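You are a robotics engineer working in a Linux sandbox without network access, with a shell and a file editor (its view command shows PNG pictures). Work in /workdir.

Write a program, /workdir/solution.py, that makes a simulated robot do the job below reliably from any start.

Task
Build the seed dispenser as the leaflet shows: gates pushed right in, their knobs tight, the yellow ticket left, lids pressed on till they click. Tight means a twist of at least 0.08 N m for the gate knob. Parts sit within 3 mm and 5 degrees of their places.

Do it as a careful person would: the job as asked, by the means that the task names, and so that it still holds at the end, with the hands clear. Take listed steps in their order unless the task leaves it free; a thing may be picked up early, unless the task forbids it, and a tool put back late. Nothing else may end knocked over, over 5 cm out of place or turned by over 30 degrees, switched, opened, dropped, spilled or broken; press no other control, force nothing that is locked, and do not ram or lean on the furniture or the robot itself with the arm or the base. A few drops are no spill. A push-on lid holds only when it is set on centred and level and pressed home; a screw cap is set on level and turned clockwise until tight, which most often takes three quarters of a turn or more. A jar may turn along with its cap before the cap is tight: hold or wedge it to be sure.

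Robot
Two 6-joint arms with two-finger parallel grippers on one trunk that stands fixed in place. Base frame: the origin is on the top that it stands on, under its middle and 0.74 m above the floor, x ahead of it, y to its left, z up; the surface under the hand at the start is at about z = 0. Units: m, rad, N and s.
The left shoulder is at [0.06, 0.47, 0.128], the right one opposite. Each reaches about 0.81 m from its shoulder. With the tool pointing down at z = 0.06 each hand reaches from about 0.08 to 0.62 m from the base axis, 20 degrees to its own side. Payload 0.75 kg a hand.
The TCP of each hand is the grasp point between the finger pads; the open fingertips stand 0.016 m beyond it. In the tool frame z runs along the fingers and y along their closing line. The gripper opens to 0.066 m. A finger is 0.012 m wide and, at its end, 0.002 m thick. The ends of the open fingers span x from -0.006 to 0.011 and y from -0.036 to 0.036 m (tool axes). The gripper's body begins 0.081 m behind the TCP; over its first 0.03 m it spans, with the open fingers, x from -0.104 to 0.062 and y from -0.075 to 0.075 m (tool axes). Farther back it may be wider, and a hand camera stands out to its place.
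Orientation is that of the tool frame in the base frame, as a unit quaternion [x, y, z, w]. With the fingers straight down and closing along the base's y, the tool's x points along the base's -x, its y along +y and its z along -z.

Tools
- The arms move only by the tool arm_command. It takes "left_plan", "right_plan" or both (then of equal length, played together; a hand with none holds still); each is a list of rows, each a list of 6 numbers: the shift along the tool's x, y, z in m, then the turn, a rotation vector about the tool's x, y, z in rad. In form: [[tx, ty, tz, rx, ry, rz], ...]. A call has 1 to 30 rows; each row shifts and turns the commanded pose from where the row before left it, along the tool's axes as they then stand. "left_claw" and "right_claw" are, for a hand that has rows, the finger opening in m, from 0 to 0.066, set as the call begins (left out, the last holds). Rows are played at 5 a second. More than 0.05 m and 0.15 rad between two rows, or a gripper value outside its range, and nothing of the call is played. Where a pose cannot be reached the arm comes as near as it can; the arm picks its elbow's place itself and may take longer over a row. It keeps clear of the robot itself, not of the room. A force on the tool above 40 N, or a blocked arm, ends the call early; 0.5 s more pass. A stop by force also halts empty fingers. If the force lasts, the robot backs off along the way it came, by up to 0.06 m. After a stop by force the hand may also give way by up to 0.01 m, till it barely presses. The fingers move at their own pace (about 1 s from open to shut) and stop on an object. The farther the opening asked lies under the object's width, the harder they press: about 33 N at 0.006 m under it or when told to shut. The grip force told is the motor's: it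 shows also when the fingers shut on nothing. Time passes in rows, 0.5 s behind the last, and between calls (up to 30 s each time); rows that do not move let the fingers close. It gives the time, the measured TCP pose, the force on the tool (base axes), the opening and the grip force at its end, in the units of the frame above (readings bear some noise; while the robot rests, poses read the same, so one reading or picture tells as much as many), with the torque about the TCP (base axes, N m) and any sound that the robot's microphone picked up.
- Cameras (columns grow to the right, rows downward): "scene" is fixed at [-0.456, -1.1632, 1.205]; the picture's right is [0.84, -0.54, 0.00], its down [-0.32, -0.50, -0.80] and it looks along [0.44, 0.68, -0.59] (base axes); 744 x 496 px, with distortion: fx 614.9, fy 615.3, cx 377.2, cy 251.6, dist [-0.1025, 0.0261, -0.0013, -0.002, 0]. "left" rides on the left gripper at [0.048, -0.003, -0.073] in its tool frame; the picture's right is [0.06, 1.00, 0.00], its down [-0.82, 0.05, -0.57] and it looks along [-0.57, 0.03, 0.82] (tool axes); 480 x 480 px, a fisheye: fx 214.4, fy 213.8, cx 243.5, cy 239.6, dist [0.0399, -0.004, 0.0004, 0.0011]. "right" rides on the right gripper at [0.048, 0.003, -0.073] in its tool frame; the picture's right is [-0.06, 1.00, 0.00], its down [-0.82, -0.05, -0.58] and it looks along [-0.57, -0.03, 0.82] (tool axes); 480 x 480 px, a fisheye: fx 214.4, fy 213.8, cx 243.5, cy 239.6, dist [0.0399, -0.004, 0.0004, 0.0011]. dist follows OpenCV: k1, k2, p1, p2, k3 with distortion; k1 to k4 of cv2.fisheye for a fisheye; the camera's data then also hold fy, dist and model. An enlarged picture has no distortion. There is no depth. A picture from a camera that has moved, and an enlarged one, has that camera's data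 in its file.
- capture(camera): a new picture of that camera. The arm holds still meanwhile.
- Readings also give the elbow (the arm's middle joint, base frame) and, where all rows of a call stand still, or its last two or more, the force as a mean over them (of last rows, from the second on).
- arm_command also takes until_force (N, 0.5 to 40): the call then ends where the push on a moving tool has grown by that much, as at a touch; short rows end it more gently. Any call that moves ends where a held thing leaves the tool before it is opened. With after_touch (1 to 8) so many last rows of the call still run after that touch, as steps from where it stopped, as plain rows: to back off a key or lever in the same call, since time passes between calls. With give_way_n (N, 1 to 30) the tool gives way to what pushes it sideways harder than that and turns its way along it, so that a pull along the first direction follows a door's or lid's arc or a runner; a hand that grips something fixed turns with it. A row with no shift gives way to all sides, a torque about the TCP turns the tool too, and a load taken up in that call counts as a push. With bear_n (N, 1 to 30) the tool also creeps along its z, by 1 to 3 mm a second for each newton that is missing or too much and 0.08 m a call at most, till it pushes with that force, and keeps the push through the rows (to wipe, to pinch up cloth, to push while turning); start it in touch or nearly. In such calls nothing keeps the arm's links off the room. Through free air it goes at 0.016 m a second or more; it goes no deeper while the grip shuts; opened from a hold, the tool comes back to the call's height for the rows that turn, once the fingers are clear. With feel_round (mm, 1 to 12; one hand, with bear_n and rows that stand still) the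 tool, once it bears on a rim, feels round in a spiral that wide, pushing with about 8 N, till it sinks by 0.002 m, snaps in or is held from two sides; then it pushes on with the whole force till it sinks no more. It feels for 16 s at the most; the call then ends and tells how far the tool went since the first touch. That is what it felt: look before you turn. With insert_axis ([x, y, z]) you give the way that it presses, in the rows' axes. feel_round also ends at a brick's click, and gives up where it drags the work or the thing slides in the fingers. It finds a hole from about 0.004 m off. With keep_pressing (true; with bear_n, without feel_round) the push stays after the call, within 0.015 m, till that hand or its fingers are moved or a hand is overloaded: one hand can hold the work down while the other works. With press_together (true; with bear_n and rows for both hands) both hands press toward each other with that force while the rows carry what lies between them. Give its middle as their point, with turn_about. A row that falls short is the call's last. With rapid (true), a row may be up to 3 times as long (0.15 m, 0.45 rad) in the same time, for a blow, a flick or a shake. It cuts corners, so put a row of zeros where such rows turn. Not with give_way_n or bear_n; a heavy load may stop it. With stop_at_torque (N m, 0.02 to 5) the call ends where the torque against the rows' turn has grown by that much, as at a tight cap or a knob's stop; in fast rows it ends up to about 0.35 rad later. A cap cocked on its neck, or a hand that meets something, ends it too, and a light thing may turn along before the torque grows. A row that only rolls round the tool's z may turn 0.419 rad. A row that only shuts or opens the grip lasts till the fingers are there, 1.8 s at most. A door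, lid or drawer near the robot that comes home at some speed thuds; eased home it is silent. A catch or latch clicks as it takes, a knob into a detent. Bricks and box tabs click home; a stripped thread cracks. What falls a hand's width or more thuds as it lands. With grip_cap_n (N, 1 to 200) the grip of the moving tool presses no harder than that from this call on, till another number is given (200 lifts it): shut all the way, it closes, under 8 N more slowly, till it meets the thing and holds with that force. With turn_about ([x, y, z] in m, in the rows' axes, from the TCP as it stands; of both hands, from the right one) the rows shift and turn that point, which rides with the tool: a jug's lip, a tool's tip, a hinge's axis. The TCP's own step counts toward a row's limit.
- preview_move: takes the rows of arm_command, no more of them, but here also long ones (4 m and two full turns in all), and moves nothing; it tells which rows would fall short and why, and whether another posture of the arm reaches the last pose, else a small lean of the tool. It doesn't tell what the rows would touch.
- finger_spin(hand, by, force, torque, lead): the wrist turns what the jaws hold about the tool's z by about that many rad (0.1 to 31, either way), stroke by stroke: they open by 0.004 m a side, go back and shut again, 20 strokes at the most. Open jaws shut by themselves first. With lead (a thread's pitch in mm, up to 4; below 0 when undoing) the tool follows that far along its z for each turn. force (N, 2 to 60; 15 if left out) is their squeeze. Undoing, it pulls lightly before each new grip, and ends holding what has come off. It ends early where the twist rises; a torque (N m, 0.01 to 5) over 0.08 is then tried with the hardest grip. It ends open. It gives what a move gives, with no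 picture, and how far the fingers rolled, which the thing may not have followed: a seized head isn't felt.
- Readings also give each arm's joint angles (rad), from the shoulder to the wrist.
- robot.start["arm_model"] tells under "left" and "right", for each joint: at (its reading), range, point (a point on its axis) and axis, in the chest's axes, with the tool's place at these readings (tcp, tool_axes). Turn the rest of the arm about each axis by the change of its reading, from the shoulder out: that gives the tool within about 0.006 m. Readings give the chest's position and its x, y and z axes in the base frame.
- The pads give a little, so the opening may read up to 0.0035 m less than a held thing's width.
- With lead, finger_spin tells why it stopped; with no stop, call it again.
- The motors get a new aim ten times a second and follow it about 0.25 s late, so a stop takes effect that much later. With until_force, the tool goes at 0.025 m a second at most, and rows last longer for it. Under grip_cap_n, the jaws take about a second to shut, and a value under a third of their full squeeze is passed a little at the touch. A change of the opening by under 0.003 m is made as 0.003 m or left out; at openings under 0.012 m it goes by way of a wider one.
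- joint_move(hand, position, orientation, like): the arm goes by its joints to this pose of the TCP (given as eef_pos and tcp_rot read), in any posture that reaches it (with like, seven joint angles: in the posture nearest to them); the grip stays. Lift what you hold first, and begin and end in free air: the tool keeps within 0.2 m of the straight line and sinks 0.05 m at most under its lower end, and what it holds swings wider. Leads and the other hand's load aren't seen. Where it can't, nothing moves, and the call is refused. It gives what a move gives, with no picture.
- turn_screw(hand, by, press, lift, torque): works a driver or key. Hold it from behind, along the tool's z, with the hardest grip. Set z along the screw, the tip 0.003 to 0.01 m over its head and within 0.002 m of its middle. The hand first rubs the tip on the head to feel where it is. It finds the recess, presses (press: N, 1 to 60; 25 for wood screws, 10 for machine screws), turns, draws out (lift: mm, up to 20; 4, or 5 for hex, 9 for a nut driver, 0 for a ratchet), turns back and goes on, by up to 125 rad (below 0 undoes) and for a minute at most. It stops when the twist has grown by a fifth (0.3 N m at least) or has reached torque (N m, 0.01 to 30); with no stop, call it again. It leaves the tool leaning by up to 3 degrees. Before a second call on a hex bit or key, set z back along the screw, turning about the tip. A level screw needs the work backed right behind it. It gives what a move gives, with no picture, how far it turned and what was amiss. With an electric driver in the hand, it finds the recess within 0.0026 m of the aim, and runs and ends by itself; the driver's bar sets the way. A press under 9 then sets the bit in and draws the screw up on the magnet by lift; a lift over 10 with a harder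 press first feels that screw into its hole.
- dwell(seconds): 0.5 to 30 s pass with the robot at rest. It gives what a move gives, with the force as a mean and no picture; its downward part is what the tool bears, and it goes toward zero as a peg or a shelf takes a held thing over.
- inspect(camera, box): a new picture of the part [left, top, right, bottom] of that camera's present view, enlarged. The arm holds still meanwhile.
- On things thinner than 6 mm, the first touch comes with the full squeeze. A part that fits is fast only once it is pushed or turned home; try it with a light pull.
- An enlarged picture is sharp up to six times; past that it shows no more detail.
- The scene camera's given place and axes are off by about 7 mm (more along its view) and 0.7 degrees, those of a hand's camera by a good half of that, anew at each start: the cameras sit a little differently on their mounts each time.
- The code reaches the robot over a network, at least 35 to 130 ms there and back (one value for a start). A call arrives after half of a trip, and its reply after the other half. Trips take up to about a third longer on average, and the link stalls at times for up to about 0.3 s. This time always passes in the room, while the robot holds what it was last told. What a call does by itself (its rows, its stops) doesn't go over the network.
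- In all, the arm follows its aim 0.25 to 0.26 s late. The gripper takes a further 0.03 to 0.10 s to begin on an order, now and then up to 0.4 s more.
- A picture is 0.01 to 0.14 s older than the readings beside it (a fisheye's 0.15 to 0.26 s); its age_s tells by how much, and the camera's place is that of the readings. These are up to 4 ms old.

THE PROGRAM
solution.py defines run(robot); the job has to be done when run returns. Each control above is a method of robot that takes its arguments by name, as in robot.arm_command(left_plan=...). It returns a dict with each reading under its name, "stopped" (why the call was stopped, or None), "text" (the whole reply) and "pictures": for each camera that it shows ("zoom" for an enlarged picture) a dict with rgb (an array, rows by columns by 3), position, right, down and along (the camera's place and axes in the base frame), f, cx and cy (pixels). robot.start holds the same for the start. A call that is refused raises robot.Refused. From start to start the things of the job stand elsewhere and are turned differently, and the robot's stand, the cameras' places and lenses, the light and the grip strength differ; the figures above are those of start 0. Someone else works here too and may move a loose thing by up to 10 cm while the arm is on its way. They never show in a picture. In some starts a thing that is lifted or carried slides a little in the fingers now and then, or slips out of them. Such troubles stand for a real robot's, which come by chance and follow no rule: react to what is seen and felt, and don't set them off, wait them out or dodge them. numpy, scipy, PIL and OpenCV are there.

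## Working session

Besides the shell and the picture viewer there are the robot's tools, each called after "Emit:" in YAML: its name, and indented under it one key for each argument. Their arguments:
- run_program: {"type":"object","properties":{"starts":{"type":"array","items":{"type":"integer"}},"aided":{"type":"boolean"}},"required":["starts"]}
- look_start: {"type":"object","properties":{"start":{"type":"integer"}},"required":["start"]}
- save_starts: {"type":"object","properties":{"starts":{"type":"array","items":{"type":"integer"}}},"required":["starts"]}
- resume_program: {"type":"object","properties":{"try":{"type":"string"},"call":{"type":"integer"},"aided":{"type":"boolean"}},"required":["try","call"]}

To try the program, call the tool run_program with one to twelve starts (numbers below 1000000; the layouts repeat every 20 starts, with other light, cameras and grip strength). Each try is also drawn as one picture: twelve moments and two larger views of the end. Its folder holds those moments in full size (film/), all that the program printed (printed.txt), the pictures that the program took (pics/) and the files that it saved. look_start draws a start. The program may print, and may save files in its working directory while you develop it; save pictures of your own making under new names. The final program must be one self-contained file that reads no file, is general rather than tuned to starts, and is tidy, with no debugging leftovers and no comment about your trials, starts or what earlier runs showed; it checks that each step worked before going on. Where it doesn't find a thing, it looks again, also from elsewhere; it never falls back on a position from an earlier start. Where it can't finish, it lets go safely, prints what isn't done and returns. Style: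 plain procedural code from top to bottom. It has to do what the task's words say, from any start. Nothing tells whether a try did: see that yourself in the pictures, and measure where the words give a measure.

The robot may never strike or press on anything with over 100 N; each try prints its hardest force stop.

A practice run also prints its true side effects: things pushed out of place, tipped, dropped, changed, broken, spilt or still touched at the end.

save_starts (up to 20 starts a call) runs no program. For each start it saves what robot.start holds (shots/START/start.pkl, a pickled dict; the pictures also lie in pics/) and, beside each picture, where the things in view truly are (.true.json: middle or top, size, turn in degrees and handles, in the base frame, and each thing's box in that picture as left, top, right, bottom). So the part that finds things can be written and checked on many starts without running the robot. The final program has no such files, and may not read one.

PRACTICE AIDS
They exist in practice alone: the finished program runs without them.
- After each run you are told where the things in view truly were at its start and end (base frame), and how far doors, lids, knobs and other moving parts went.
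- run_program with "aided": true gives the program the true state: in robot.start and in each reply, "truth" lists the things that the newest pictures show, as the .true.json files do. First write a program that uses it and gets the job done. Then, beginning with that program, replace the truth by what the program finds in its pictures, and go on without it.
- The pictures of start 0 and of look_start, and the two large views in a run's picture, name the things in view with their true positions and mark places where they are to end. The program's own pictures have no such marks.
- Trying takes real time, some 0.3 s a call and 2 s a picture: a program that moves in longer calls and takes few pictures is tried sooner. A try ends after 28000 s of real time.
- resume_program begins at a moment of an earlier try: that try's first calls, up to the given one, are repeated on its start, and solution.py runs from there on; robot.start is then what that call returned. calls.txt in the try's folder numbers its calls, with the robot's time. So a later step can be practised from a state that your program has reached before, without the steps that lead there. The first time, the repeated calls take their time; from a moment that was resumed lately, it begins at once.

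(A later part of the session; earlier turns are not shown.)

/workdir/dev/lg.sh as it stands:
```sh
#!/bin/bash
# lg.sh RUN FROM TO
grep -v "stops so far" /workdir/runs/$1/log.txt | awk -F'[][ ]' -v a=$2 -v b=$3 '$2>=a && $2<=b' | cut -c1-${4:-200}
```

Emit:
run_program:
  starts: [11,12,13,14,15,16,17,18,19,20,21,23]
  aided: true

```text
start 11: the program ran to its end; ended at 1123 s after 552 calls; force stops 0; side effects: none; picture: runs/045_start11/film.png
truly, at the start (base frame, m): dispenser foot middle [0.368, 0.146, 0.018], turned -94.0 degrees; bin bracket middle [0.224, 0.373, 0.024], turned -93.0 degrees; spill pan middle [0.373, 0.348, 0.009], turned -4.0 degrees; spill grid middle [0.574, 0.272, 0.007], turned -83.0 degrees; side panel middle [0.406, 0.505, 0.062], turned -53.0 degrees; spout housing middle [0.314, -0.009, 0.032], turned -100.0 degrees; slide gate middle [0.216, 0.175, 0.014], turned -86.0 degrees; seed hopper middle [0.427, -0.016, 0.058], turned -82.0 degrees; hopper pane middle [0.402, -0.202, 0.037], turned -65.0 degrees; chia price ticket middle [0.331, -0.236, 0.029], turned -65.0 degrees; side panel middle [0.435, 0.467, 0.062], turned -53.0 degrees; spout housing middle [0.308, -0.087, 0.032], turned -91.0 degrees; slide gate middle [0.217, 0.098, 0.014], turned -100.0 degrees; seed hopper middle [0.42, -0.097, 0.058], turned -91.0 degrees; hopper pane middle [0.438, -0.185, 0.037], turned -65.0 degrees; flax price ticket middle [0.367, -0.219, 0.029], turned -65.0 degrees
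truly, at the end (base frame, m): dispenser foot middle [0.368, 0.146, 0.018], turned -94.0 degrees; bin bracket middle [0.253, 0.376, 0.049], turned -92.0 degrees; spill pan middle [0.368, 0.145, 0.021], turned 86.0 degrees; spill grid middle [0.369, 0.145, 0.023], turned -94.0 degrees; side panel middle [0.374, 0.23, 0.068], turned -94.0 degrees; spout housing middle [0.314, -0.009, 0.032], turned -100.0 degrees; slide gate middle [0.216, 0.175, 0.014], turned -86.0 degrees; seed hopper middle [0.427, -0.016, 0.058], turned -82.0 degrees; hopper pane middle [0.402, -0.202, 0.037], turned -65.0 degrees; chia price ticket middle [0.331, -0.236, 0.029], turned -65.0 degrees; side panel middle [0.362, 0.062, 0.068], turned -94.0 degrees; spout housing middle [0.308, -0.087, 0.032], turned -91.0 degrees; slide gate middle [0.217, 0.098, 0.014], turned -100.0 degrees; seed hopper middle [0.42, -0.097, 0.058], turned -91.0 degrees; hopper pane middle [0.438, -0.185, 0.037], turned -65.0 degrees; flax price ticket middle [0.367, -0.219, 0.029], turned -65.0 degrees
[169] Trouble: forced drop of pan.
[313] Trouble: forced drop of bracket.
[332] Trouble: the bracket is not where it was.
[350] Trouble: the bracket is not where it was.
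[368] Trouble: the bracket is not where it was.
[479] Trouble: can't find the bracket.
[497] Trouble: the bracket is not where it was.
[515] Trouble: the bracket is not where it was.
[533] Trouble: the bracket is not where it was.
[551] Trouble: the bracket is not where it was.
[552] Not done: the bracket.
[552] Not done: the right spout.
[552] Not done: the left spout.
[552] Not done: the right gate.
[552] Not done: the left gate.
[552] Not done: the right hopper.
[552] Not done: the left hopper.
[552] 4 of 11 parts are mounted.
[552] END mounted 4 real 1946 cpu 322

start 12: the program ran to its end; ended at 1266 s after 825 calls; force stops 0; side effects: none; picture: runs/045_start12/film.png
truly, at the start (base frame, m): dispenser foot middle [0.409, 0.139, 0.018], turned -94.0 degrees; bin bracket middle [0.224, 0.367, 0.024], turned -104.0 degrees; spill pan middle [0.419, 0.362, 0.009], turned -8.0 degrees; spill grid middle [0.651, 0.27, 0.007], turned -66.0 degrees; side panel middle [0.5, 0.516, 0.062], turned -75.0 degrees; spout housing middle [0.368, -0.015, 0.032], turned -79.0 degrees; slide gate middle [0.26, 0.189, 0.014], turned -116.0 degrees; seed hopper middle [0.478, -0.014, 0.058], turned -84.0 degrees; hopper pane middle [0.453, -0.213, 0.037], turned -65.0 degrees; chia price ticket middle [0.381, -0.245, 0.029], turned -65.0 degrees; side panel middle [0.512, 0.47, 0.062], turned -75.0 degrees; spout housing middle [0.363, -0.113, 0.032], turned -89.0 degrees; slide gate middle [0.247, 0.104, 0.014], turned -96.0 degrees; seed hopper middle [0.458, -0.097, 0.058], turned -94.0 degrees; hopper pane middle [0.489, -0.196, 0.037], turned -65.0 degrees; flax price ticket middle [0.418, -0.229, 0.029], turned -65.0 degrees
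truly, at the end (base frame, m): dispenser foot middle [0.409, 0.139, 0.018], turned -94.0 degrees; bin bracket middle [0.409, 0.139, 0.123], turned -94.0 degrees; spill pan middle [0.409, 0.139, 0.021], turned 86.0 degrees; spill grid middle [0.41, 0.138, 0.023], turned -94.0 degrees; side panel middle [0.415, 0.223, 0.068], turned -94.0 degrees; spout housing middle [0.401, 0.094, 0.125], turned -94.0 degrees; slide gate middle [0.386, 0.185, 0.146], turned -94.0 degrees; seed hopper middle [0.408, 0.184, 0.2], turned -94.0 degrees; hopper pane middle [0.453, -0.213, 0.037], turned -65.0 degrees; chia price ticket middle [0.381, -0.245, 0.029], turned -65.0 degrees; side panel middle [0.403, 0.055, 0.068], turned -94.0 degrees; spout housing middle [0.408, 0.184, 0.125], turned -94.0 degrees; slide gate middle [0.379, 0.095, 0.146], turned -93.0 degrees; seed hopper middle [0.402, 0.094, 0.2], turned -94.0 degrees; hopper pane middle [0.489, -0.196, 0.037], turned -65.0 degrees; flax price ticket middle [0.418, -0.229, 0.029], turned -65.0 degrees
[222] Trouble: forced drop of grid.
[386] Trouble: forced drop of spout 1.
[582] Trouble: forced drop of hopper 1.
[716] Trouble: forced drop of hopper 2.
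[825] 11 of 11 parts are mounted.
[825] END mounted 11 real 2344 cpu 291

start 13: the program ran to its end; ended at 1274 s after 728 calls; force stops 0; side effects: none; picture: runs/045_start13/film.png
truly, at the start (base frame, m): dispenser foot middle [0.431, 0.146, 0.018], turned -89.0 degrees; bin bracket middle [0.229, 0.335, 0.024], turned -96.0 degrees; spill pan middle [0.376, 0.337, 0.009], turned 4.0 degrees; spill grid middle [0.599, 0.327, 0.007], turned -90.0 degrees; side panel middle [0.42, 0.52, 0.062], turned -99.0 degrees; spout housing middle [0.353, -0.023, 0.032], turned -93.0 degrees; slide gate middle [0.261, 0.175, 0.014], turned -96.0 degrees; seed hopper middle [0.456, -0.013, 0.058], turned -94.0 degrees; hopper pane middle [0.434, -0.228, 0.037], turned -85.0 degrees; chia price ticket middle [0.355, -0.235, 0.029], turned -85.0 degrees; side panel middle [0.413, 0.473, 0.062], turned -99.0 degrees; spout housing middle [0.376, -0.107, 0.032], turned -97.0 degrees; slide gate middle [0.221, 0.109, 0.014], turned -95.0 degrees; seed hopper middle [0.486, -0.136, 0.058], turned -89.0 degrees; hopper pane middle [0.474, -0.224, 0.037], turned -85.0 degrees; flax price ticket middle [0.395, -0.232, 0.029], turned -85.0 degrees
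truly, at the end (base frame, m): dispenser foot middle [0.431, 0.146, 0.018], turned -89.0 degrees; bin bracket middle [0.431, 0.146, 0.123], turned -89.0 degrees; spill pan middle [0.431, 0.145, 0.021], turned 91.0 degrees; spill grid middle [0.431, 0.145, 0.023], turned -89.0 degrees; side panel middle [0.429, 0.23, 0.068], turned -89.0 degrees; spout housing middle [0.427, 0.101, 0.125], turned -88.0 degrees; slide gate middle [0.405, 0.099, 0.147], turned -87.0 degrees; seed hopper middle [0.456, -0.013, 0.058], turned -94.0 degrees; hopper pane middle [0.434, -0.228, 0.037], turned -85.0 degrees; chia price ticket middle [0.355, -0.235, 0.029], turned -85.0 degrees; side panel middle [0.433, 0.062, 0.068], turned -89.0 degrees; spout housing middle [0.425, 0.191, 0.125], turned -89.0 degrees; slide gate middle [0.306, 0.155, 0.014], turned -79.0 degrees; seed hopper middle [0.486, -0.136, 0.058], turned -89.0 degrees; hopper pane middle [0.474, -0.224, 0.037], turned -85.0 degrees; flax price ticket middle [0.395, -0.232, 0.029], turned -85.0 degrees
[176] Trouble: forced drop of pan.
[192] Trouble: the pan is not where it was.
[270] Trouble: forced drop of grid.
[348] Trouble: forced drop of bracket.
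[469] Trouble: forced drop of spout 1.
[601] Trouble: forced drop of gate 2.
[632] Trouble: the left arm has no free way.
[650] Trouble: the left arm has no free way.
[662] Trouble: the left arm has no free way.
[675] Trouble: the left arm has no free way.
[688] Trouble: the left arm has no free way.
[701] Trouble: the left arm has no free way.
[714] Trouble: the left arm has no free way.
[727] Trouble: the left arm has no free way.
[728] Not done: the left gate.
[728] Not done: the right hopper.
[728] Not done: the left hopper.
[728] 8 of 11 parts are mounted.
[728] END mounted 8 real 2372 cpu 399

start 14: the program ran to its end; ended at 696 s after 470 calls; force stops 0; side effects: none; picture: runs/045_start14/film.png
truly, at the start (base frame, m): dispenser foot middle [0.374, 0.146, 0.018], turned -87.0 degrees; bin bracket middle [0.084, 0.224, 0.024], turned -83.0 degrees; spill pan middle [0.33, 0.349, 0.009], turned 2.0 degrees; spill grid middle [0.56, 0.286, 0.007], turned -111.0 degrees; side panel middle [0.393, 0.522, 0.062], turned -74.0 degrees; spout housing middle [0.324, -0.021, 0.032], turned -95.0 degrees; slide gate middle [0.223, 0.179, 0.014], turned -77.0 degrees; seed hopper middle [0.433, -0.011, 0.058], turned -91.0 degrees; hopper pane middle [0.396, -0.201, 0.037], turned -93.0 degrees; chia price ticket middle [0.318, -0.197, 0.029], turned -93.0 degrees; side panel middle [0.406, 0.475, 0.062], turned -74.0 degrees; spout housing middle [0.306, -0.106, 0.032], turned -95.0 degrees; slide gate middle [0.226, 0.084, 0.014], turned -93.0 degrees; seed hopper middle [0.413, -0.106, 0.058], turned -99.0 degrees; hopper pane middle [0.436, -0.203, 0.037], turned -93.0 degrees; flax price ticket middle [0.357, -0.199, 0.029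], turned -93.0 degrees
truly, at the end (base frame, m): dispenser foot middle [0.374, 0.146, 0.018], turned -87.0 degrees; bin bracket middle [0.373, 0.146, 0.123], turned -87.0 degrees; spill pan middle [0.374, 0.146, 0.021], turned -88.0 degrees; spill grid middle [0.374, 0.146, 0.023], turned -88.0 degrees; side panel middle [0.369, 0.23, 0.068], turned -87.0 degrees; spout housing middle [0.122, 0.14, 0.031], turned 1.0 degrees; slide gate middle [0.223, 0.179, 0.014], turned -77.0 degrees; seed hopper middle [0.435, -0.012, 0.058], turned -88.0 degrees; hopper pane middle [0.396, -0.201, 0.037], turned -93.0 degrees; chia price ticket middle [0.318, -0.197, 0.029], turned -93.0 degrees; side panel middle [0.377, 0.062, 0.068], turned -87.0 degrees; spout housing middle [0.255, -0.121, 0.032], turned -77.0 degrees; slide gate middle [0.227, 0.081, 0.014], turned -90.0 degrees; seed hopper middle [0.413, -0.106, 0.058], turned -99.0 degrees; hopper pane middle [0.436, -0.203, 0.037], turned -93.0 degrees; flax price ticket middle [0.357, -0.199, 0.029], turned -93.0 degrees
[170] Trouble: forced drop of pan.
[290] Trouble: forced drop of bracket.
[366] Trouble: forced drop of spout 2.
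[397] Trouble: forced drop of spout 1.
[438] Trouble: the left arm was stopped: out of reach.
[439] Trouble: it found no way there; nothing moved.
[448] Trouble: the left arm was stopped: out of reach.
[449] Trouble: it found no way there; nothing moved.
[458] Trouble: the left arm was stopped: out of reach.
[468] Trouble: the left arm was stopped: out of reach.
[469] Trouble: it found no way there; nothing moved.
[470] Not done: the right spout.
[470] Not done: the left spout.
[470] Not done: the right gate.
[470] Not done: the left gate.
[470] Not done: the right hopper.
[470] Not done: the left hopper.
[470] 5 of 11 parts are mounted.
[470] END mounted 5 real 1201 cpu 145

start 15: the program ran to its end; ended at 1489 s after 793 calls; force stops 0; side effects: none; picture: runs/045_start15/film.png
truly, at the start (base frame, m): dispenser foot middle [0.415, 0.091, 0.018], turned -90.0 degrees; bin bracket middle [0.22, 0.281, 0.024], turned -57.0 degrees; spill pan middle [0.416, 0.282, 0.009], turned 5.0 degrees; spill grid middle [0.588, 0.242, 0.007], turned -117.0 degrees; side panel middle [0.435, 0.455, 0.062], turned -95.0 degrees; spout housing middle [0.36, -0.06, 0.032], turned -90.0 degrees; slide gate middle [0.24, 0.131, 0.014], turned -100.0 degrees; seed hopper middle [0.461, -0.068, 0.058], turned -75.0 degrees; hopper pane middle [0.476, -0.29, 0.037], turned -113.0 degrees; chia price ticket middle [0.404, -0.259, 0.029], turned -113.0 degrees; side panel middle [0.431, 0.407, 0.062], turned -95.0 degrees; spout housing middle [0.349, -0.171, 0.032], turned -87.0 degrees; slide gate middle [0.251, 0.059, 0.014], turned -92.0 degrees; seed hopper middle [0.473, -0.162, 0.058], turned -101.0 degrees; hopper pane middle [0.513, -0.306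, 0.037], turned -113.0 degrees; flax price ticket middle [0.441, -0.275, 0.029], turned -113.0 degrees
truly, at the end (base frame, m): dispenser foot middle [0.415, 0.091, 0.018], turned -90.0 degrees; bin bracket middle [0.415, 0.092, 0.123], turned -90.0 degrees; spill pan middle [0.415, 0.091, 0.021], turned 90.0 degrees; spill grid middle [0.416, 0.091, 0.023], turned -90.0 degrees; side panel middle [0.416, 0.175, 0.068], turned -90.0 degrees; spout housing middle [0.41, 0.046, 0.125], turned -90.0 degrees; slide gate middle [0.388, 0.137, 0.147], turned -92.0 degrees; seed hopper middle [0.513, -0.057, 0.029], turned 88.0 degrees; hopper pane middle [0.476, -0.29, 0.037], turned -113.0 degrees; chia price ticket middle [0.404, -0.259, 0.029], turned -113.0 degrees; side panel middle [0.415, 0.007, 0.068], turned -90.0 degrees; spout housing middle [0.411, 0.137, 0.125], turned -91.0 degrees; slide gate middle [0.388, 0.046, 0.147], turned -89.0 degrees; seed hopper middle [0.473, -0.162, 0.058], turned -101.0 degrees; hopper pane middle [0.513, -0.306, 0.037], turned -113.0 degrees; flax price ticket middle [0.441, -0.275, 0.029], turned -113.0 degrees
[287] Trouble: forced drop of bracket.
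[359] Trouble: the left arm can't reach where it has to.
[578] Trouble: forced drop of gate 1.
[694] Trouble: forced drop of hopper 2.
[708] Trouble: no hand can take the hopper.
[720] Trouble: no hand can take the hopper.
[732] Trouble: no hand can take the hopper.
[744] Trouble: no hand can take the hopper.
[756] Trouble: no hand can take the hopper.
[768] Trouble: no hand can take the hopper.
[780] Trouble: no hand can take the hopper.
[792] Trouble: no hand can take the hopper.
[793] Not done: the right hopper.
[793] Not done: the left hopper.
[793] 9 of 11 parts are mounted.
[793] END mounted 9 real 2752 cpu 479

start 16: the program ran to its end; ended at 4918 s after 1536 calls; force stops 0; side effects: none; picture: runs/045_start16/film.png
truly, at the start (base frame, m): dispenser foot middle [0.431, 0.101, 0.018], turned -91.0 degrees; bin bracket middle [0.25, 0.319, 0.024], turned -90.0 degrees; spill pan middle [0.402, 0.305, 0.009], turned -12.0 degrees; spill grid middle [0.544, 0.289, 0.007], turned -90.0 degrees; side panel middle [0.469, 0.467, 0.062], turned -59.0 degrees; spout housing middle [0.352, -0.069, 0.032], turned -86.0 degrees; slide gate middle [0.243, 0.154, 0.014], turned -102.0 degrees; seed hopper middle [0.468, -0.049, 0.058], turned -83.0 degrees; hopper pane middle [0.446, -0.241, 0.037], turned -91.0 degrees; chia price ticket middle [0.367, -0.239, 0.029], turned -91.0 degrees; side panel middle [0.494, 0.426, 0.062], turned -59.0 degrees; spout housing middle [0.351, -0.155, 0.032], turned -92.0 degrees; slide gate middle [0.283, 0.062, 0.014], turned -92.0 degrees; seed hopper middle [0.469, -0.148, 0.058], turned -82.0 degrees; hopper pane middle [0.486, -0.242, 0.037], turned -91.0 degrees; flax price ticket middle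 [0.407, -0.24, 0.029], turned -91.0 degrees
truly, at the end (base frame, m): dispenser foot middle [0.431, 0.101, 0.018], turned -91.0 degrees; bin bracket middle [0.431, 0.101, 0.123], turned -91.0 degrees; spill pan middle [0.431, 0.101, 0.021], turned 89.0 degrees; spill grid middle [0.432, 0.1, 0.023], turned -91.0 degrees; side panel middle [0.432, 0.185, 0.068], turned -90.0 degrees; spout housing middle [0.426, 0.056, 0.125], turned -91.0 degrees; slide gate middle [0.243, 0.154, 0.014], turned -102.0 degrees; seed hopper middle [0.468, -0.049, 0.058], turned -82.0 degrees; hopper pane middle [0.446, -0.241, 0.037], turned -91.0 degrees; chia price ticket middle [0.367, -0.239, 0.029], turned -91.0 degrees; side panel middle [0.43, 0.017, 0.068], turned -91.0 degrees; spout housing middle [0.438, 0.095, 0.06], turned -54.0 degrees; slide gate middle [0.283, 0.062, 0.014], turned -92.0 degrees; seed hopper middle [0.14, 0.023, 0.058], turned 1.0 degrees; hopper pane middle [0.486, -0.242, 0.037], turned -91.0 degrees; flax price ticket middle [0.407, -0.24, 0.029], turned -91.0 degrees
[304] Trouble: forced drop of spout 2.
[321] Trouble: the hopper is not where it was.
solution.py:2589: UserWarning: Gimbal lock detected. Setting third angle to zero since it is not possible to uniquely determine all angles.
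  if before: before(*a,**k)
[465] Trouble: forced drop of spout 1.
[611] Trouble: can't find the spout.
[752] Trouble: can't find the spout.
[887] Trouble: can't find the spout.
[1019] Trouble: can't find the spout.
[1151] Trouble: can't find the spout.
[1280] Trouble: can't find the spout.
[1417] Trouble: can't find the spout.
[1535] Trouble: the left arm has no free way.
[1536] Not done: the left spout.
[1536] Not done: the right gate.
[1536] Not done: the left gate.
[1536] Not done: the right hopper.
[1536] Not done: the left hopper.
[1536] 6 of 11 parts are mounted.
[1536] END mounted 6 real 7325 cpu 2037

start 17: the program ran to its end; ended at 1562 s after 804 calls; force stops 0; side effects: none; picture: runs/045_start17/film.png
truly, at the start (base frame, m): dispenser foot middle [0.428, 0.145, 0.018], turned -88.0 degrees; bin bracket middle [0.218, 0.346, 0.024], turned -92.0 degrees; spill pan middle [0.391, 0.342, 0.009], turned 28.0 degrees; spill grid middle [0.637, 0.244, 0.007], turned -77.0 degrees; side panel middle [0.556, 0.481, 0.062], turned -58.0 degrees; spout housing middle [0.363, -0.007, 0.032], turned -88.0 degrees; slide gate middle [0.265, 0.179, 0.014], turned -83.0 degrees; seed hopper middle [0.462, -0.015, 0.058], turned -91.0 degrees; hopper pane middle [0.414, -0.243, 0.037], turned -98.0 degrees; chia price ticket middle [0.336, -0.231, 0.029], turned -98.0 degrees; side panel middle [0.581, 0.44, 0.062], turned -58.0 degrees; spout housing middle [0.353, -0.135, 0.032], turned -77.0 degrees; slide gate middle [0.249, 0.109, 0.014], turned -87.0 degrees; seed hopper middle [0.477, -0.108, 0.058], turned -79.0 degrees; hopper pane middle [0.454, -0.248, 0.037], turned -98.0 degrees; flax price ticket middle [0.376, -0.237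, 0.029], turned -98.0 degrees
truly, at the end (base frame, m): dispenser foot middle [0.428, 0.145, 0.018], turned -88.0 degrees; bin bracket middle [0.428, 0.145, 0.123], turned -88.0 degrees; spill pan middle [0.428, 0.144, 0.021], turned 92.0 degrees; spill grid middle [0.429, 0.144, 0.023], turned -88.0 degrees; side panel middle [0.426, 0.229, 0.068], turned -88.0 degrees; spout housing middle [0.425, 0.099, 0.125], turned -89.0 degrees; slide gate middle [0.403, 0.098, 0.147], turned -88.0 degrees; seed hopper middle [0.464, 0.006, 0.061], turned -88.0 degrees; hopper pane middle [0.414, -0.243, 0.037], turned -98.0 degrees; chia price ticket middle [0.336, -0.231, 0.029], turned -98.0 degrees; side panel middle [0.43, 0.061, 0.068], turned -88.0 degrees; spout housing middle [0.422, 0.189, 0.125], turned -88.0 degrees; slide gate middle [0.4, 0.188, 0.147], turned -88.0 degrees; seed hopper middle [0.425, 0.099, 0.2], turned -89.0 degrees; hopper pane middle [0.454, -0.248, 0.037], turned -98.0 degrees; flax price ticket middle [0.376, -0.237, 0.029], turned -98.0 degrees
[217] Trouble: forced drop of grid.
[337] Trouble: forced drop of spout 2.
[534] Trouble: forced drop of gate 2.
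[617] Trouble: forced drop of hopper 1.
solution.py:2589: UserWarning: Gimbal lock detected. Setting third angle to zero since it is not possible to uniquely determine all angles.
  if before: before(*a,**k)
[707] Trouble: the hopper is not where it was.
[719] Trouble: no hand can take the hopper.
[731] Trouble: no hand can take the hopper.
[743] Trouble: no hand can take the hopper.
[755] Trouble: no hand can take the hopper.
[767] Trouble: no hand can take the hopper.
[779] Trouble: no hand can take the hopper.
[791] Trouble: no hand can take the hopper.
[803] Trouble: no hand can take the hopper.
[804] Not done: the left hopper.
[804] 10 of 11 parts are mounted.
[804] END mounted 10 real 2860 cpu 533

start 18: the program ran to its end; ended at 449 s after 343 calls; force stops 0; side effects: dsp grid is still touched; picture: runs/045_start18/film.png
truly, at the start (base frame, m): dispenser foot middle [0.427, 0.148, 0.018], turned -89.0 degrees; bin bracket middle [0.226, 0.329, 0.024], turned -123.0 degrees; spill pan middle [0.41, 0.345, 0.009], turned 8.0 degrees; spill grid middle [0.594, 0.243, 0.007], turned -68.0 degrees; side panel middle [0.484, 0.513, 0.062], turned -121.0 degrees; spout housing middle [0.367, -0.012, 0.032], turned -74.0 degrees; slide gate middle [0.236, 0.174, 0.014], turned -85.0 degrees; seed hopper middle [0.49, -0.022, 0.058], turned -95.0 degrees; hopper pane middle [0.474, -0.223, 0.037], turned -113.0 degrees; chia price ticket middle [0.402, -0.192, 0.029], turned -113.0 degrees; side panel middle [0.46, 0.472, 0.062], turned -121.0 degrees; spout housing middle [0.357, -0.097, 0.032], turned -85.0 degrees; slide gate middle [0.28, 0.091, 0.014], turned -95.0 degrees; seed hopper middle [0.474, -0.1, 0.058], turned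 -90.0 degrees; hopper pane middle [0.511, -0.239, 0.037], turned -113.0 degrees; flax price ticket middle [0.438, -0.207, 0.029], turned -113.0 degrees
truly, at the end (base frame, m): dispenser foot middle [0.422, 0.144, 0.018], turned -85.0 degrees; bin bracket middle [0.226, 0.329, 0.024], turned -123.0 degrees; spill pan middle [0.422, 0.143, 0.021], turned 95.0 degrees; spill grid middle [0.264, 0.422, 0.25], turned -88.0 degrees; side panel middle [0.415, 0.227, 0.068], turned -85.0 degrees; spout housing middle [0.367, -0.012, 0.032], turned -74.0 degrees; slide gate middle [0.236, 0.174, 0.014], turned -85.0 degrees; seed hopper middle [0.49, -0.022, 0.058], turned -95.0 degrees; hopper pane middle [0.474, -0.223, 0.037], turned -113.0 degrees; chia price ticket middle [0.402, -0.192, 0.029], turned -113.0 degrees; side panel middle [0.429, 0.06, 0.068], turned -85.0 degrees; spout housing middle [0.357, -0.097, 0.032], turned -85.0 degrees; slide gate middle [0.28, 0.091, 0.014], turned -95.0 degrees; seed hopper middle [0.474, -0.1, 0.058], turned -90.0 degrees; hopper pane middle [0.511, -0.239, 0.037], turned -113.0 degrees; flax price ticket middle [0.438, -0.207, 0.029], turned -113.0 degrees
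[217] Trouble: forced drop of grid.
[333] Trouble: the dispenser is not where it was.
[343] ENDED BY KeyError('planes')
[343] END mounted 3 real 806 cpu 57

start 19: the program ran to its end; ended at 1608 s after 1025 calls; force stops 0; side effects: none; picture: runs/045_start19/film.png
truly, at the start (base frame, m): dispenser foot middle [0.417, 0.105, 0.018], turned -85.0 degrees; bin bracket middle [0.231, 0.276, 0.024], turned -88.0 degrees; spill pan middle [0.416, 0.304, 0.009], turned -8.0 degrees; spill grid middle [0.64, 0.242, 0.007], turned -96.0 degrees; side panel middle [0.395, 0.456, 0.062], turned -92.0 degrees; spout housing middle [0.36, -0.059, 0.032], turned -105.0 degrees; slide gate middle [0.27, 0.125, 0.014], turned -86.0 degrees; seed hopper middle [0.504, -0.056, 0.058], turned -80.0 degrees; hopper pane middle [0.496, -0.278, 0.037], turned -75.0 degrees; chia price ticket middle [0.42, -0.299, 0.029], turned -75.0 degrees; side panel middle [0.394, 0.408, 0.062], turned -92.0 degrees; spout housing middle [0.4, -0.175, 0.032], turned -111.0 degrees; slide gate middle [0.246, 0.059, 0.014], turned -92.0 degrees; seed hopper middle [0.513, -0.155, 0.058], turned -80.0 degrees; hopper pane middle [0.535, -0.267, 0.037], turned -75.0 degrees; flax price ticket middle [0.459, -0.288, 0.029], turned -75.0 degrees
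truly, at the end (base frame, m): dispenser foot middle [0.417, 0.105, 0.018], turned -85.0 degrees; bin bracket middle [0.418, 0.105, 0.123], turned -85.0 degrees; spill pan middle [0.418, 0.106, 0.021], turned 95.0 degrees; spill grid middle [0.417, 0.106, 0.023], turned -85.0 degrees; side panel middle [0.41, 0.189, 0.068], turned -85.0 degrees; spout housing middle [0.418, 0.06, 0.125], turned -85.0 degrees; slide gate middle [0.394, 0.057, 0.146], turned -85.0 degrees; seed hopper middle [0.418, 0.059, 0.2], turned -85.0 degrees; hopper pane middle [0.496, -0.278, 0.037], turned -75.0 degrees; chia price ticket middle [0.42, -0.299, 0.029], turned -75.0 degrees; side panel middle [0.425, 0.022, 0.068], turned -85.0 degrees; spout housing middle [0.409, 0.15, 0.125], turned -85.0 degrees; slide gate middle [0.387, 0.148, 0.146], turned -86.0 degrees; seed hopper middle [0.409, 0.15, 0.2], turned -86.0 degrees; hopper pane middle [0.535, -0.267, 0.037], turned -75.0 degrees; flax price ticket middle [0.459, -0.288, 0.029], turned -75.0 degrees
[168] Trouble: forced drop of pan.
[251] Trouble: forced drop of grid.
[328] Trouble: forced drop of bracket.
[405] Trouble: forced drop of spout 2.
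[422] Trouble: the hopper is not where it was.
[569] Trouble: forced drop of spout 1.
[587] Trouble: the spout faces another way.
[595] Trouble: the spout faces another way.
[711] Trouble: forced drop of gate 1.
[736] Trouble: the left arm was stopped: stopped in row 7 (left hand): the held thing left the tool; the commanded pose is now the measured one.
[944] Trouble: forced drop of hopper 1.
[1025] 11 of 11 parts are mounted.
[1025] END mounted 11 real 2748 cpu 344

start 20: the program ran to its end; ended at 1271 s after 836 calls; force stops 0; side effects: none; picture: runs/045_start20/film.png
truly, at the start (base frame, m): dispenser foot middle [0.37, 0.15, 0.018], turned -90.0 degrees; bin bracket middle [0.219, 0.327, 0.024], turned -83.0 degrees; spill pan middle [0.371, 0.329, 0.009], turned 3.0 degrees; spill grid middle [0.535, 0.311, 0.007], turned -89.0 degrees; side panel middle [0.351, 0.528, 0.062], turned -90.0 degrees; spout housing middle [0.309, 0.002, 0.032], turned -99.0 degrees; slide gate middle [0.208, 0.193, 0.014], turned -90.0 degrees; seed hopper middle [0.413, -0.013, 0.058], turned -86.0 degrees; hopper pane middle [0.436, -0.228, 0.037], turned -75.0 degrees; chia price ticket middle [0.36, -0.249, 0.029], turned -75.0 degrees; side panel middle [0.351, 0.48, 0.062], turned -90.0 degrees; spout housing middle [0.301, -0.083, 0.032], turned -80.0 degrees; slide gate middle [0.213, 0.119, 0.014], turned -101.0 degrees; seed hopper middle [0.404, -0.105, 0.058], turned -93.0 degrees; hopper pane middle [0.475, -0.217, 0.037], turned -75.0 degrees; flax price ticket middle [0.399, -0.238, 0.029], turned -75.0 degrees
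truly, at the end (base frame, m): dispenser foot middle [0.37, 0.15, 0.018], turned -90.0 degrees; bin bracket middle [0.371, 0.15, 0.123], turned -90.0 degrees; spill pan middle [0.371, 0.149, 0.021], turned -90.0 degrees; spill grid middle [0.371, 0.149, 0.023], turned -90.0 degrees; side panel middle [0.37, 0.234, 0.068], turned -90.0 degrees; spout housing middle [0.366, 0.195, 0.125], turned -90.0 degrees; slide gate middle [0.344, 0.195, 0.146], turned -90.0 degrees; seed hopper middle [0.366, 0.104, 0.2], turned -89.0 degrees; hopper pane middle [0.436, -0.228, 0.037], turned -75.0 degrees; chia price ticket middle [0.36, -0.249, 0.029], turned -75.0 degrees; side panel middle [0.37, 0.066, 0.068], turned -90.0 degrees; spout housing middle [0.366, 0.105, 0.125], turned -89.0 degrees; slide gate middle [0.343, 0.104, 0.146], turned -88.0 degrees; seed hopper middle [0.367, 0.195, 0.2], turned -90.0 degrees; hopper pane middle [0.475, -0.217, 0.037], turned -75.0 degrees; flax price ticket middle [0.399, -0.238, 0.029], turned -75.0 degrees
[77] Trouble: the left arm was stopped: stopped in row 6 (left hand): the held thing left the tool; the commanded pose is now the measured one.
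[194] Trouble: forced drop of pan.
[266] Trouble: the left arm was stopped: stopped in row 6 (left hand): the held thing left the tool; the commanded pose is now the measured one.
[298] Trouble: forced drop of grid.
[369] Trouble: the left arm was stopped: stopped in row 4 (left hand): the held thing left the tool; the commanded pose is now the measured one.
[444] Trouble: forced drop of spout 2.
[530] Trouble: the spout is not where it was.
[564] Trouble: forced drop of spout 1.
[836] 11 of 11 parts are mounted.
[836] END mounted 11 real 2334 cpu 288

start 21: the program ran to its end; ended at 1249 s after 792 calls; force stops 0; side effects: none; picture: runs/045_start21/film.png
truly, at the start (base frame, m): dispenser foot middle [0.421, 0.105, 0.018], turned -88.0 degrees; bin bracket middle [0.247, 0.308, 0.024], turned -114.0 degrees; spill pan middle [0.415, 0.283, 0.009], turned 0.0 degrees; spill grid middle [0.6, 0.226, 0.007], turned -109.0 degrees; side panel middle [0.451, 0.434, 0.062], turned -67.0 degrees; spout housing middle [0.361, -0.05, 0.032], turned -80.0 degrees; slide gate middle [0.273, 0.138, 0.014], turned -105.0 degrees; seed hopper middle [0.489, -0.049, 0.058], turned -91.0 degrees; hopper pane middle [0.449, -0.253, 0.037], turned -86.0 degrees; chia price ticket middle [0.371, -0.258, 0.029], turned -86.0 degrees; side panel middle [0.469, 0.39, 0.062], turned -67.0 degrees; spout housing middle [0.367, -0.147, 0.032], turned -98.0 degrees; slide gate middle [0.268, 0.064, 0.014], turned -90.0 degrees; seed hopper middle [0.469, -0.14, 0.058], turned -96.0 degrees; hopper pane middle [0.489, -0.25, 0.037], turned -86.0 degrees; flax price ticket middle [0.41, -0.256, 0.029], turned -86.0 degrees
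truly, at the end (base frame, m): dispenser foot middle [0.421, 0.105, 0.018], turned -88.0 degrees; bin bracket middle [0.421, 0.105, 0.123], turned -88.0 degrees; spill pan middle [0.421, 0.104, 0.021], turned 92.0 degrees; spill grid middle [0.422, 0.104, 0.023], turned -88.0 degrees; side panel middle [0.418, 0.189, 0.068], turned -88.0 degrees; spout housing middle [0.418, 0.06, 0.125], turned -89.0 degrees; slide gate middle [0.396, 0.059, 0.146], turned -89.0 degrees; seed hopper middle [0.415, 0.149, 0.2], turned -88.0 degrees; hopper pane middle [0.448, -0.255, 0.037], turned -87.0 degrees; chia price ticket middle [0.371, -0.258, 0.029], turned -87.0 degrees; side panel middle [0.424, 0.021, 0.068], turned -88.0 degrees; spout housing middle [0.415, 0.149, 0.125], turned -88.0 degrees; slide gate middle [0.393, 0.149, 0.146], turned -88.0 degrees; seed hopper middle [0.418, 0.06, 0.2], turned -89.0 degrees; hopper pane middle [0.488, -0.253, 0.037], turned -87.0 degrees; flax price ticket middle [0.411, -0.256, 0.029], turned -87.0 degrees
[264] Trouble: forced drop of bracket.
[322] Trouble: the spout is not where it was.
[422] Trouble: forced drop of spout 2.
[621] Trouble: forced drop of hopper 2.
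[710] Trouble: the hopper is not where it was.
[792] 11 of 11 parts are mounted.
[792] END mounted 11 real 2306 cpu 288

start 23: the program ran to its end; ended at 1347 s after 776 calls; force stops 0; side effects: none; picture: runs/045_start23/film.png
truly, at the start (base frame, m): dispenser foot middle [0.423, 0.11, 0.018], turned -85.0 degrees; bin bracket middle [0.218, 0.288, 0.024], turned -95.0 degrees; spill pan middle [0.416, 0.289, 0.009], turned -4.0 degrees; spill grid middle [0.634, 0.26, 0.007], turned -87.0 degrees; side panel middle [0.46, 0.427, 0.062], turned -90.0 degrees; spout housing middle [0.387, -0.058, 0.032], turned -109.0 degrees; slide gate middle [0.272, 0.151, 0.014], turned -89.0 degrees; seed hopper middle [0.521, -0.053, 0.058], turned -107.0 degrees; hopper pane middle [0.487, -0.246, 0.037], turned -92.0 degrees; chia price ticket middle [0.408, -0.243, 0.029], turned -92.0 degrees; side panel middle [0.46, 0.379, 0.062], turned -90.0 degrees; spout housing middle [0.397, -0.154, 0.032], turned -101.0 degrees; slide gate middle [0.222, 0.083, 0.014], turned -99.0 degrees; seed hopper middle [0.508, -0.15, 0.058], turned -104.0 degrees; hopper pane middle [0.527, -0.248, 0.037], turned -92.0 degrees; flax price ticket middle [0.448, -0.245, 0.029], turned -92.0 degrees
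truly, at the end (base frame, m): dispenser foot middle [0.423, 0.11, 0.018], turned -85.0 degrees; bin bracket middle [0.423, 0.11, 0.123], turned -85.0 degrees; spill pan middle [0.423, 0.109, 0.021], turned 95.0 degrees; spill grid middle [0.423, 0.109, 0.023], turned -85.0 degrees; side panel middle [0.415, 0.194, 0.068], turned -85.0 degrees; spout housing middle [0.422, 0.064, 0.125], turned -85.0 degrees; slide gate middle [0.301, 0.042, 0.014], turned -21.0 degrees; seed hopper middle [0.521, -0.053, 0.058], turned -107.0 degrees; hopper pane middle [0.487, -0.246, 0.037], turned -92.0 degrees; chia price ticket middle [0.408, -0.243, 0.029], turned -92.0 degrees; side panel middle [0.431, 0.026, 0.068], turned -85.0 degrees; spout housing middle [0.414, 0.154, 0.125], turned -85.0 degrees; slide gate middle [0.4, 0.063, 0.147], turned -85.0 degrees; seed hopper middle [0.508, -0.15, 0.058], turned -104.0 degrees; hopper pane middle [0.527, -0.248, 0.037], turned -92.0 degrees; flax price ticket middle [0.448, -0.245, 0.029], turned -92.0 degrees
[172] Trouble: forced drop of pan.
[308] Trouble: the left arm was stopped: stopped in row 6 (left hand): the held thing left the tool; the commanded pose is now the measured one.
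[386] Trouble: forced drop of spout 2.
[465] Trouble: forced drop of spout 1.
[539] Trouble: forced drop of gate 1.
[615] Trouble: the gate is not where it was.
[684] Trouble: no hand can take the gate.
[697] Trouble: no hand can take the gate.
[710] Trouble: no hand can take the gate.
[723] Trouble: no hand can take the gate.
[736] Trouble: no hand can take the gate.
[749] Trouble: no hand can take the gate.
[762] Trouble: no hand can take the gate.
[775] Trouble: no hand can take the gate.
[776] Not done: the left gate.
[776] Not done: the right hopper.
[776] Not done: the left hopper.
[776] 8 of 11 parts are mounted.
[776] END mounted 8 real 2366 cpu 318
```

```bash
cd /workdir; grep -B2 -A32 Traceback runs/045_start18/log.txt | cut -c1-170 | grep -v "^    r=f\|in g$"; dev/lg.sh 045_start18 217 335 200 | grep -v "support\|mv go\|accept" | head -60
```

```text
[343 449s]   accept #224 r hopper 2 m=0.44 n=1037 d [ 1.1 -0.6  1.2  0.1 -0.2  0.1] sd [1.1 1.2 1.2 0.2 0.2 0.4]
[343 449s]   accept #225 r gate 1 m=0.60 n=273 d [ 0.2  1.1  0.5  0.1  0.1 -0.2] sd [0.7 0.8 0.6 0.2 0.2 0.3]
[343 449s] Traceback (most recent call last):
  File "solution.py", line 2644, in steps
    try: _run(robot)
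         ~~~~^^^^^^^
  File "solution.py", line 2486, in run
    if not persist(mount, seat):
           ~~~~~~~^^^^^^^^^^^^^
  File "solution.py", line 2446, in persist
    recover(*seat)
    ~~~~~~~^^^^^^^
  File "solution.py", line 2426, in recover
    find_again(name)
    ~~~~~~~~~~^^^^^^
  File "solution.py", line 1598, in find_again
    for found in stray_fits(view, name, around, 0.12, False) if view else ():
                 ~~~~~~~~~~^^^^^^^^^^^^^^^^^^^^^^^^^^^^^^^^^
  File "solution.py", line 1536, in stray_fits
    fits = [stray_fit(view, model, T, in_own_axes(T, FALLEN, middle_of(model))) for T in islice(likely, 24)]
            ~~~~~~~~~^^^^^^^^^^^^^^^^^^^^^^^^^^^^^^^^^^^^^^^^^^^^^^^^^^^^^^^^^^
  File "solution.py", line 1527, in stray_fit
    gap = abs(clearance([(model, found["pose"])], view["around"]))
              ~~~~~~~~~^^^^^^^^^^^^^^^^^^^^^^^^^^^^^^^^^^^^^^^^^^
  File "solution.py", line 965, in clearance
    gap_to(model, carry(inv(back @ T), some_points(other)), enough))
    ~~~~~~^^^^^^^^^^^^^^^^^^^^^^^^^^^^^^^^^^^^^^^^^^^^^^^^^^^^^^^^^
[217 291s] PRINT Trouble: forced drop of grid.
[217 291s] RECOVER {'left': (['grid'], 0.0), 'right': ([], 0.066)} set()
[217 291s] CHECKPOINT trouble call 217 real 499 cpu 32
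[223 297s] FIND AGAIN grid [561. 224.   0.   0.   0.  18.]
[225 300s]   NO MATCH #144 l ['rack', 'ticket 1'] (np.float64(0.31), 676)
[225 300s]   NO MATCH #146 l ['hopper 1'] (np.float64(0.25), 1432)
[225 300s] STRAY #148 grid [561. 224.  18.] 0.12 ['0.49/0.35 [588. 234.   7.] [-0. -2. 21.]', '0.47/0.30 [590. 235.   5.] [-3.  1. 19.]', '0.47/0.30 [586. 234.  16.] [ 3.  1. 21.]']
[227 306s] STRAY #149 grid [588. 234.  18.] 0.04 ['0.58/0.53 [592. 234.   9.] [-5.  1. 20.]', '0.55/0.49 [600. 214.   9.] [-3.  0. 21.]', '0.55/0.48 [589. 236.  15.] [-3.  1. 20.]']
[229 313s] STRAY #150 grid [588. 234.  18.] 0.04 ['0.55/0.53 [599. 213.   5.] [-0.  0. 21.]', '0.53/0.51 [591. 234.   5.] [-2. -1. 21.]', '0.56/0.48 [591. 231.   3.] [-3. -1. 22.]']
[229 313s] EXAMINE True
[229 313s] FOUND grid [592. 232.  -0.   0.   0.  21.]
[229 313s] CHECKPOINT found grid call 229 real 538 cpu 43
[230 313s]    > capture taken
[230 313s] TRUTH grid [592. 232.   6.] tilt 0 yaw -69 [{'centre': [0.59, 0.239, 0.007], 'yaw': -69.0, 'tilt': 0}]
[230 313s] STEP grid 0
[230 313s]   PLAN grid 2.7 left grip [0. 0. 9.] yaw 0 tilt 10 True cpu 44
[230 313s] GRASP left grid grip [0. 0. 9.] yaw 0 tilt 10 [592. 232.  -0.   0.   0.  21.]
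[242 336s]   opening 46.9 grip 32.8
[244 338s]   in hand [ 1.  -0.  -1.8 -0.9 -0.4  0. ]
[244 338s] CHECKPOINT holding grid call 244 real 568 cpu 44
[246 344s]   LOOK grid True go 133.1 aside [2.8 1.4 0. ] turn [0.  0.6 0.3]
[251 356s]   LOOK grid True go 39.3 aside [ 0.4 -0.1  0. ] turn [ 0.6  0.5 -0.4]
[255 359s]   LOOK grid True go 22.4 aside [0.5 0.7 0. ] turn [ 0.2 -0.2  0.1]
[263 367s] ENTER grid True go 11.8 aside [ 1.2 -2.9  0. ] turn [-0.2 -0.2  0.4]
[263 367s] ENTER grid True go 11.8 aside [ 1.2 -2.9  0. ] turn [-0.2 -0.2  0.4]
[265 367s]   LOOK grid True go 12.5 aside [-0.9 -3.2  0. ] turn [-0.4  0.6  0.2]
[265 367s] ENTER grid True go 12.5 aside [-0.9 -3.2  0. ] turn [-0.4  0.6  0.2]
[275 376s]   SHIFTED grid [-0.8 -0.5  1.3 -3.4  1.3  0.2]
[275 376s]   LOOK grid True go 7.5 aside [-1.6 -4.2  0. ] turn [-4.6  0.9  0.5]
[285 386s]   SHIFTED grid [ 1.9 -0.3  0.6 -2.8  1.3  0.5]
[285 386s]   LOOK grid True go 7.3 aside [ 0.1 -2.5  0. ] turn [-4.1  1.5  0.5]
[293 393s]   NO MATCH #190 r ['foot', 'pan'] (np.float64(0.17), 1070)
[293 393s]   NO MATCH #191 r ['pan'] (np.float64(0.27), 244)
[293 393s]   LOOK grid True go 8.6 aside [ 0.2 -0.2  0. ] turn [-1.   0.2  0.7]
[301 400s]   NO MATCH #196 r ['foot', 'pan'] (np.float64(0.15), 1048)
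[301 400s]   NO MATCH #197 r ['pan'] (np.float64(0.1), 214)
[301 400s]   LOOK grid True go 9.0 aside [-0.2 -0.1  0. ] turn [-0.9  0.1  0.6]
[309 406s]   NO MATCH #202 r ['foot', 'pan'] (np.float64(0.15), 1046)
[309 406s]   NO MATCH #203 r ['pan'] (np.float64(0.09), 213)
[309 406s]   LOOK grid True go 8.7 aside [-0.3 -1.   0. ] turn [-1.1 -0.   0.7]
[317 413s]   NO MATCH #208 r ['foot', 'pan'] (np.float64(0.16), 1030)
[317 413s]   NO MATCH #209 r ['pan'] (np.float64(0.06), 186)
[317 413s]   LOOK grid True go 8.7 aside [-0.4 -1.7  0. ] turn [-1.1 -0.1  0.7]
[325 420s]   NO MATCH #214 r ['foot', 'pan'] (np.float64(0.19), 1014)
[325 420s]   NO MATCH #215 r ['pan'] (np.float64(0.04), 173)
[325 420s]   LOOK grid True go 8.6 aside [-0.5 -2.1  0. ] turn [-1.  -0.1  0.8]
[333 427s]   NO MATCH #218 l ['foot', 'pan'] (np.float64(0.29), 583)
[333 427s]   NO MATCH #219 l ['pan'] (np.float64(0.34), 129)
[333 427s]   NO MATCH #220 r ['foot', 'pan'] (np.float64(0.23), 957)
[333 427s]   NO MATCH #221 r ['pan'] (np.float64(0.07), 122)
[333 427s] PRINT Trouble: the dispenser is not where it was.
[333 427s] RECOVER {'left': (['grid'], 0.0476), 'right': ([], 0.066)} {'foot'}
[333 427s] CHECKPOINT trouble call 333 real 765 cpu 55
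```

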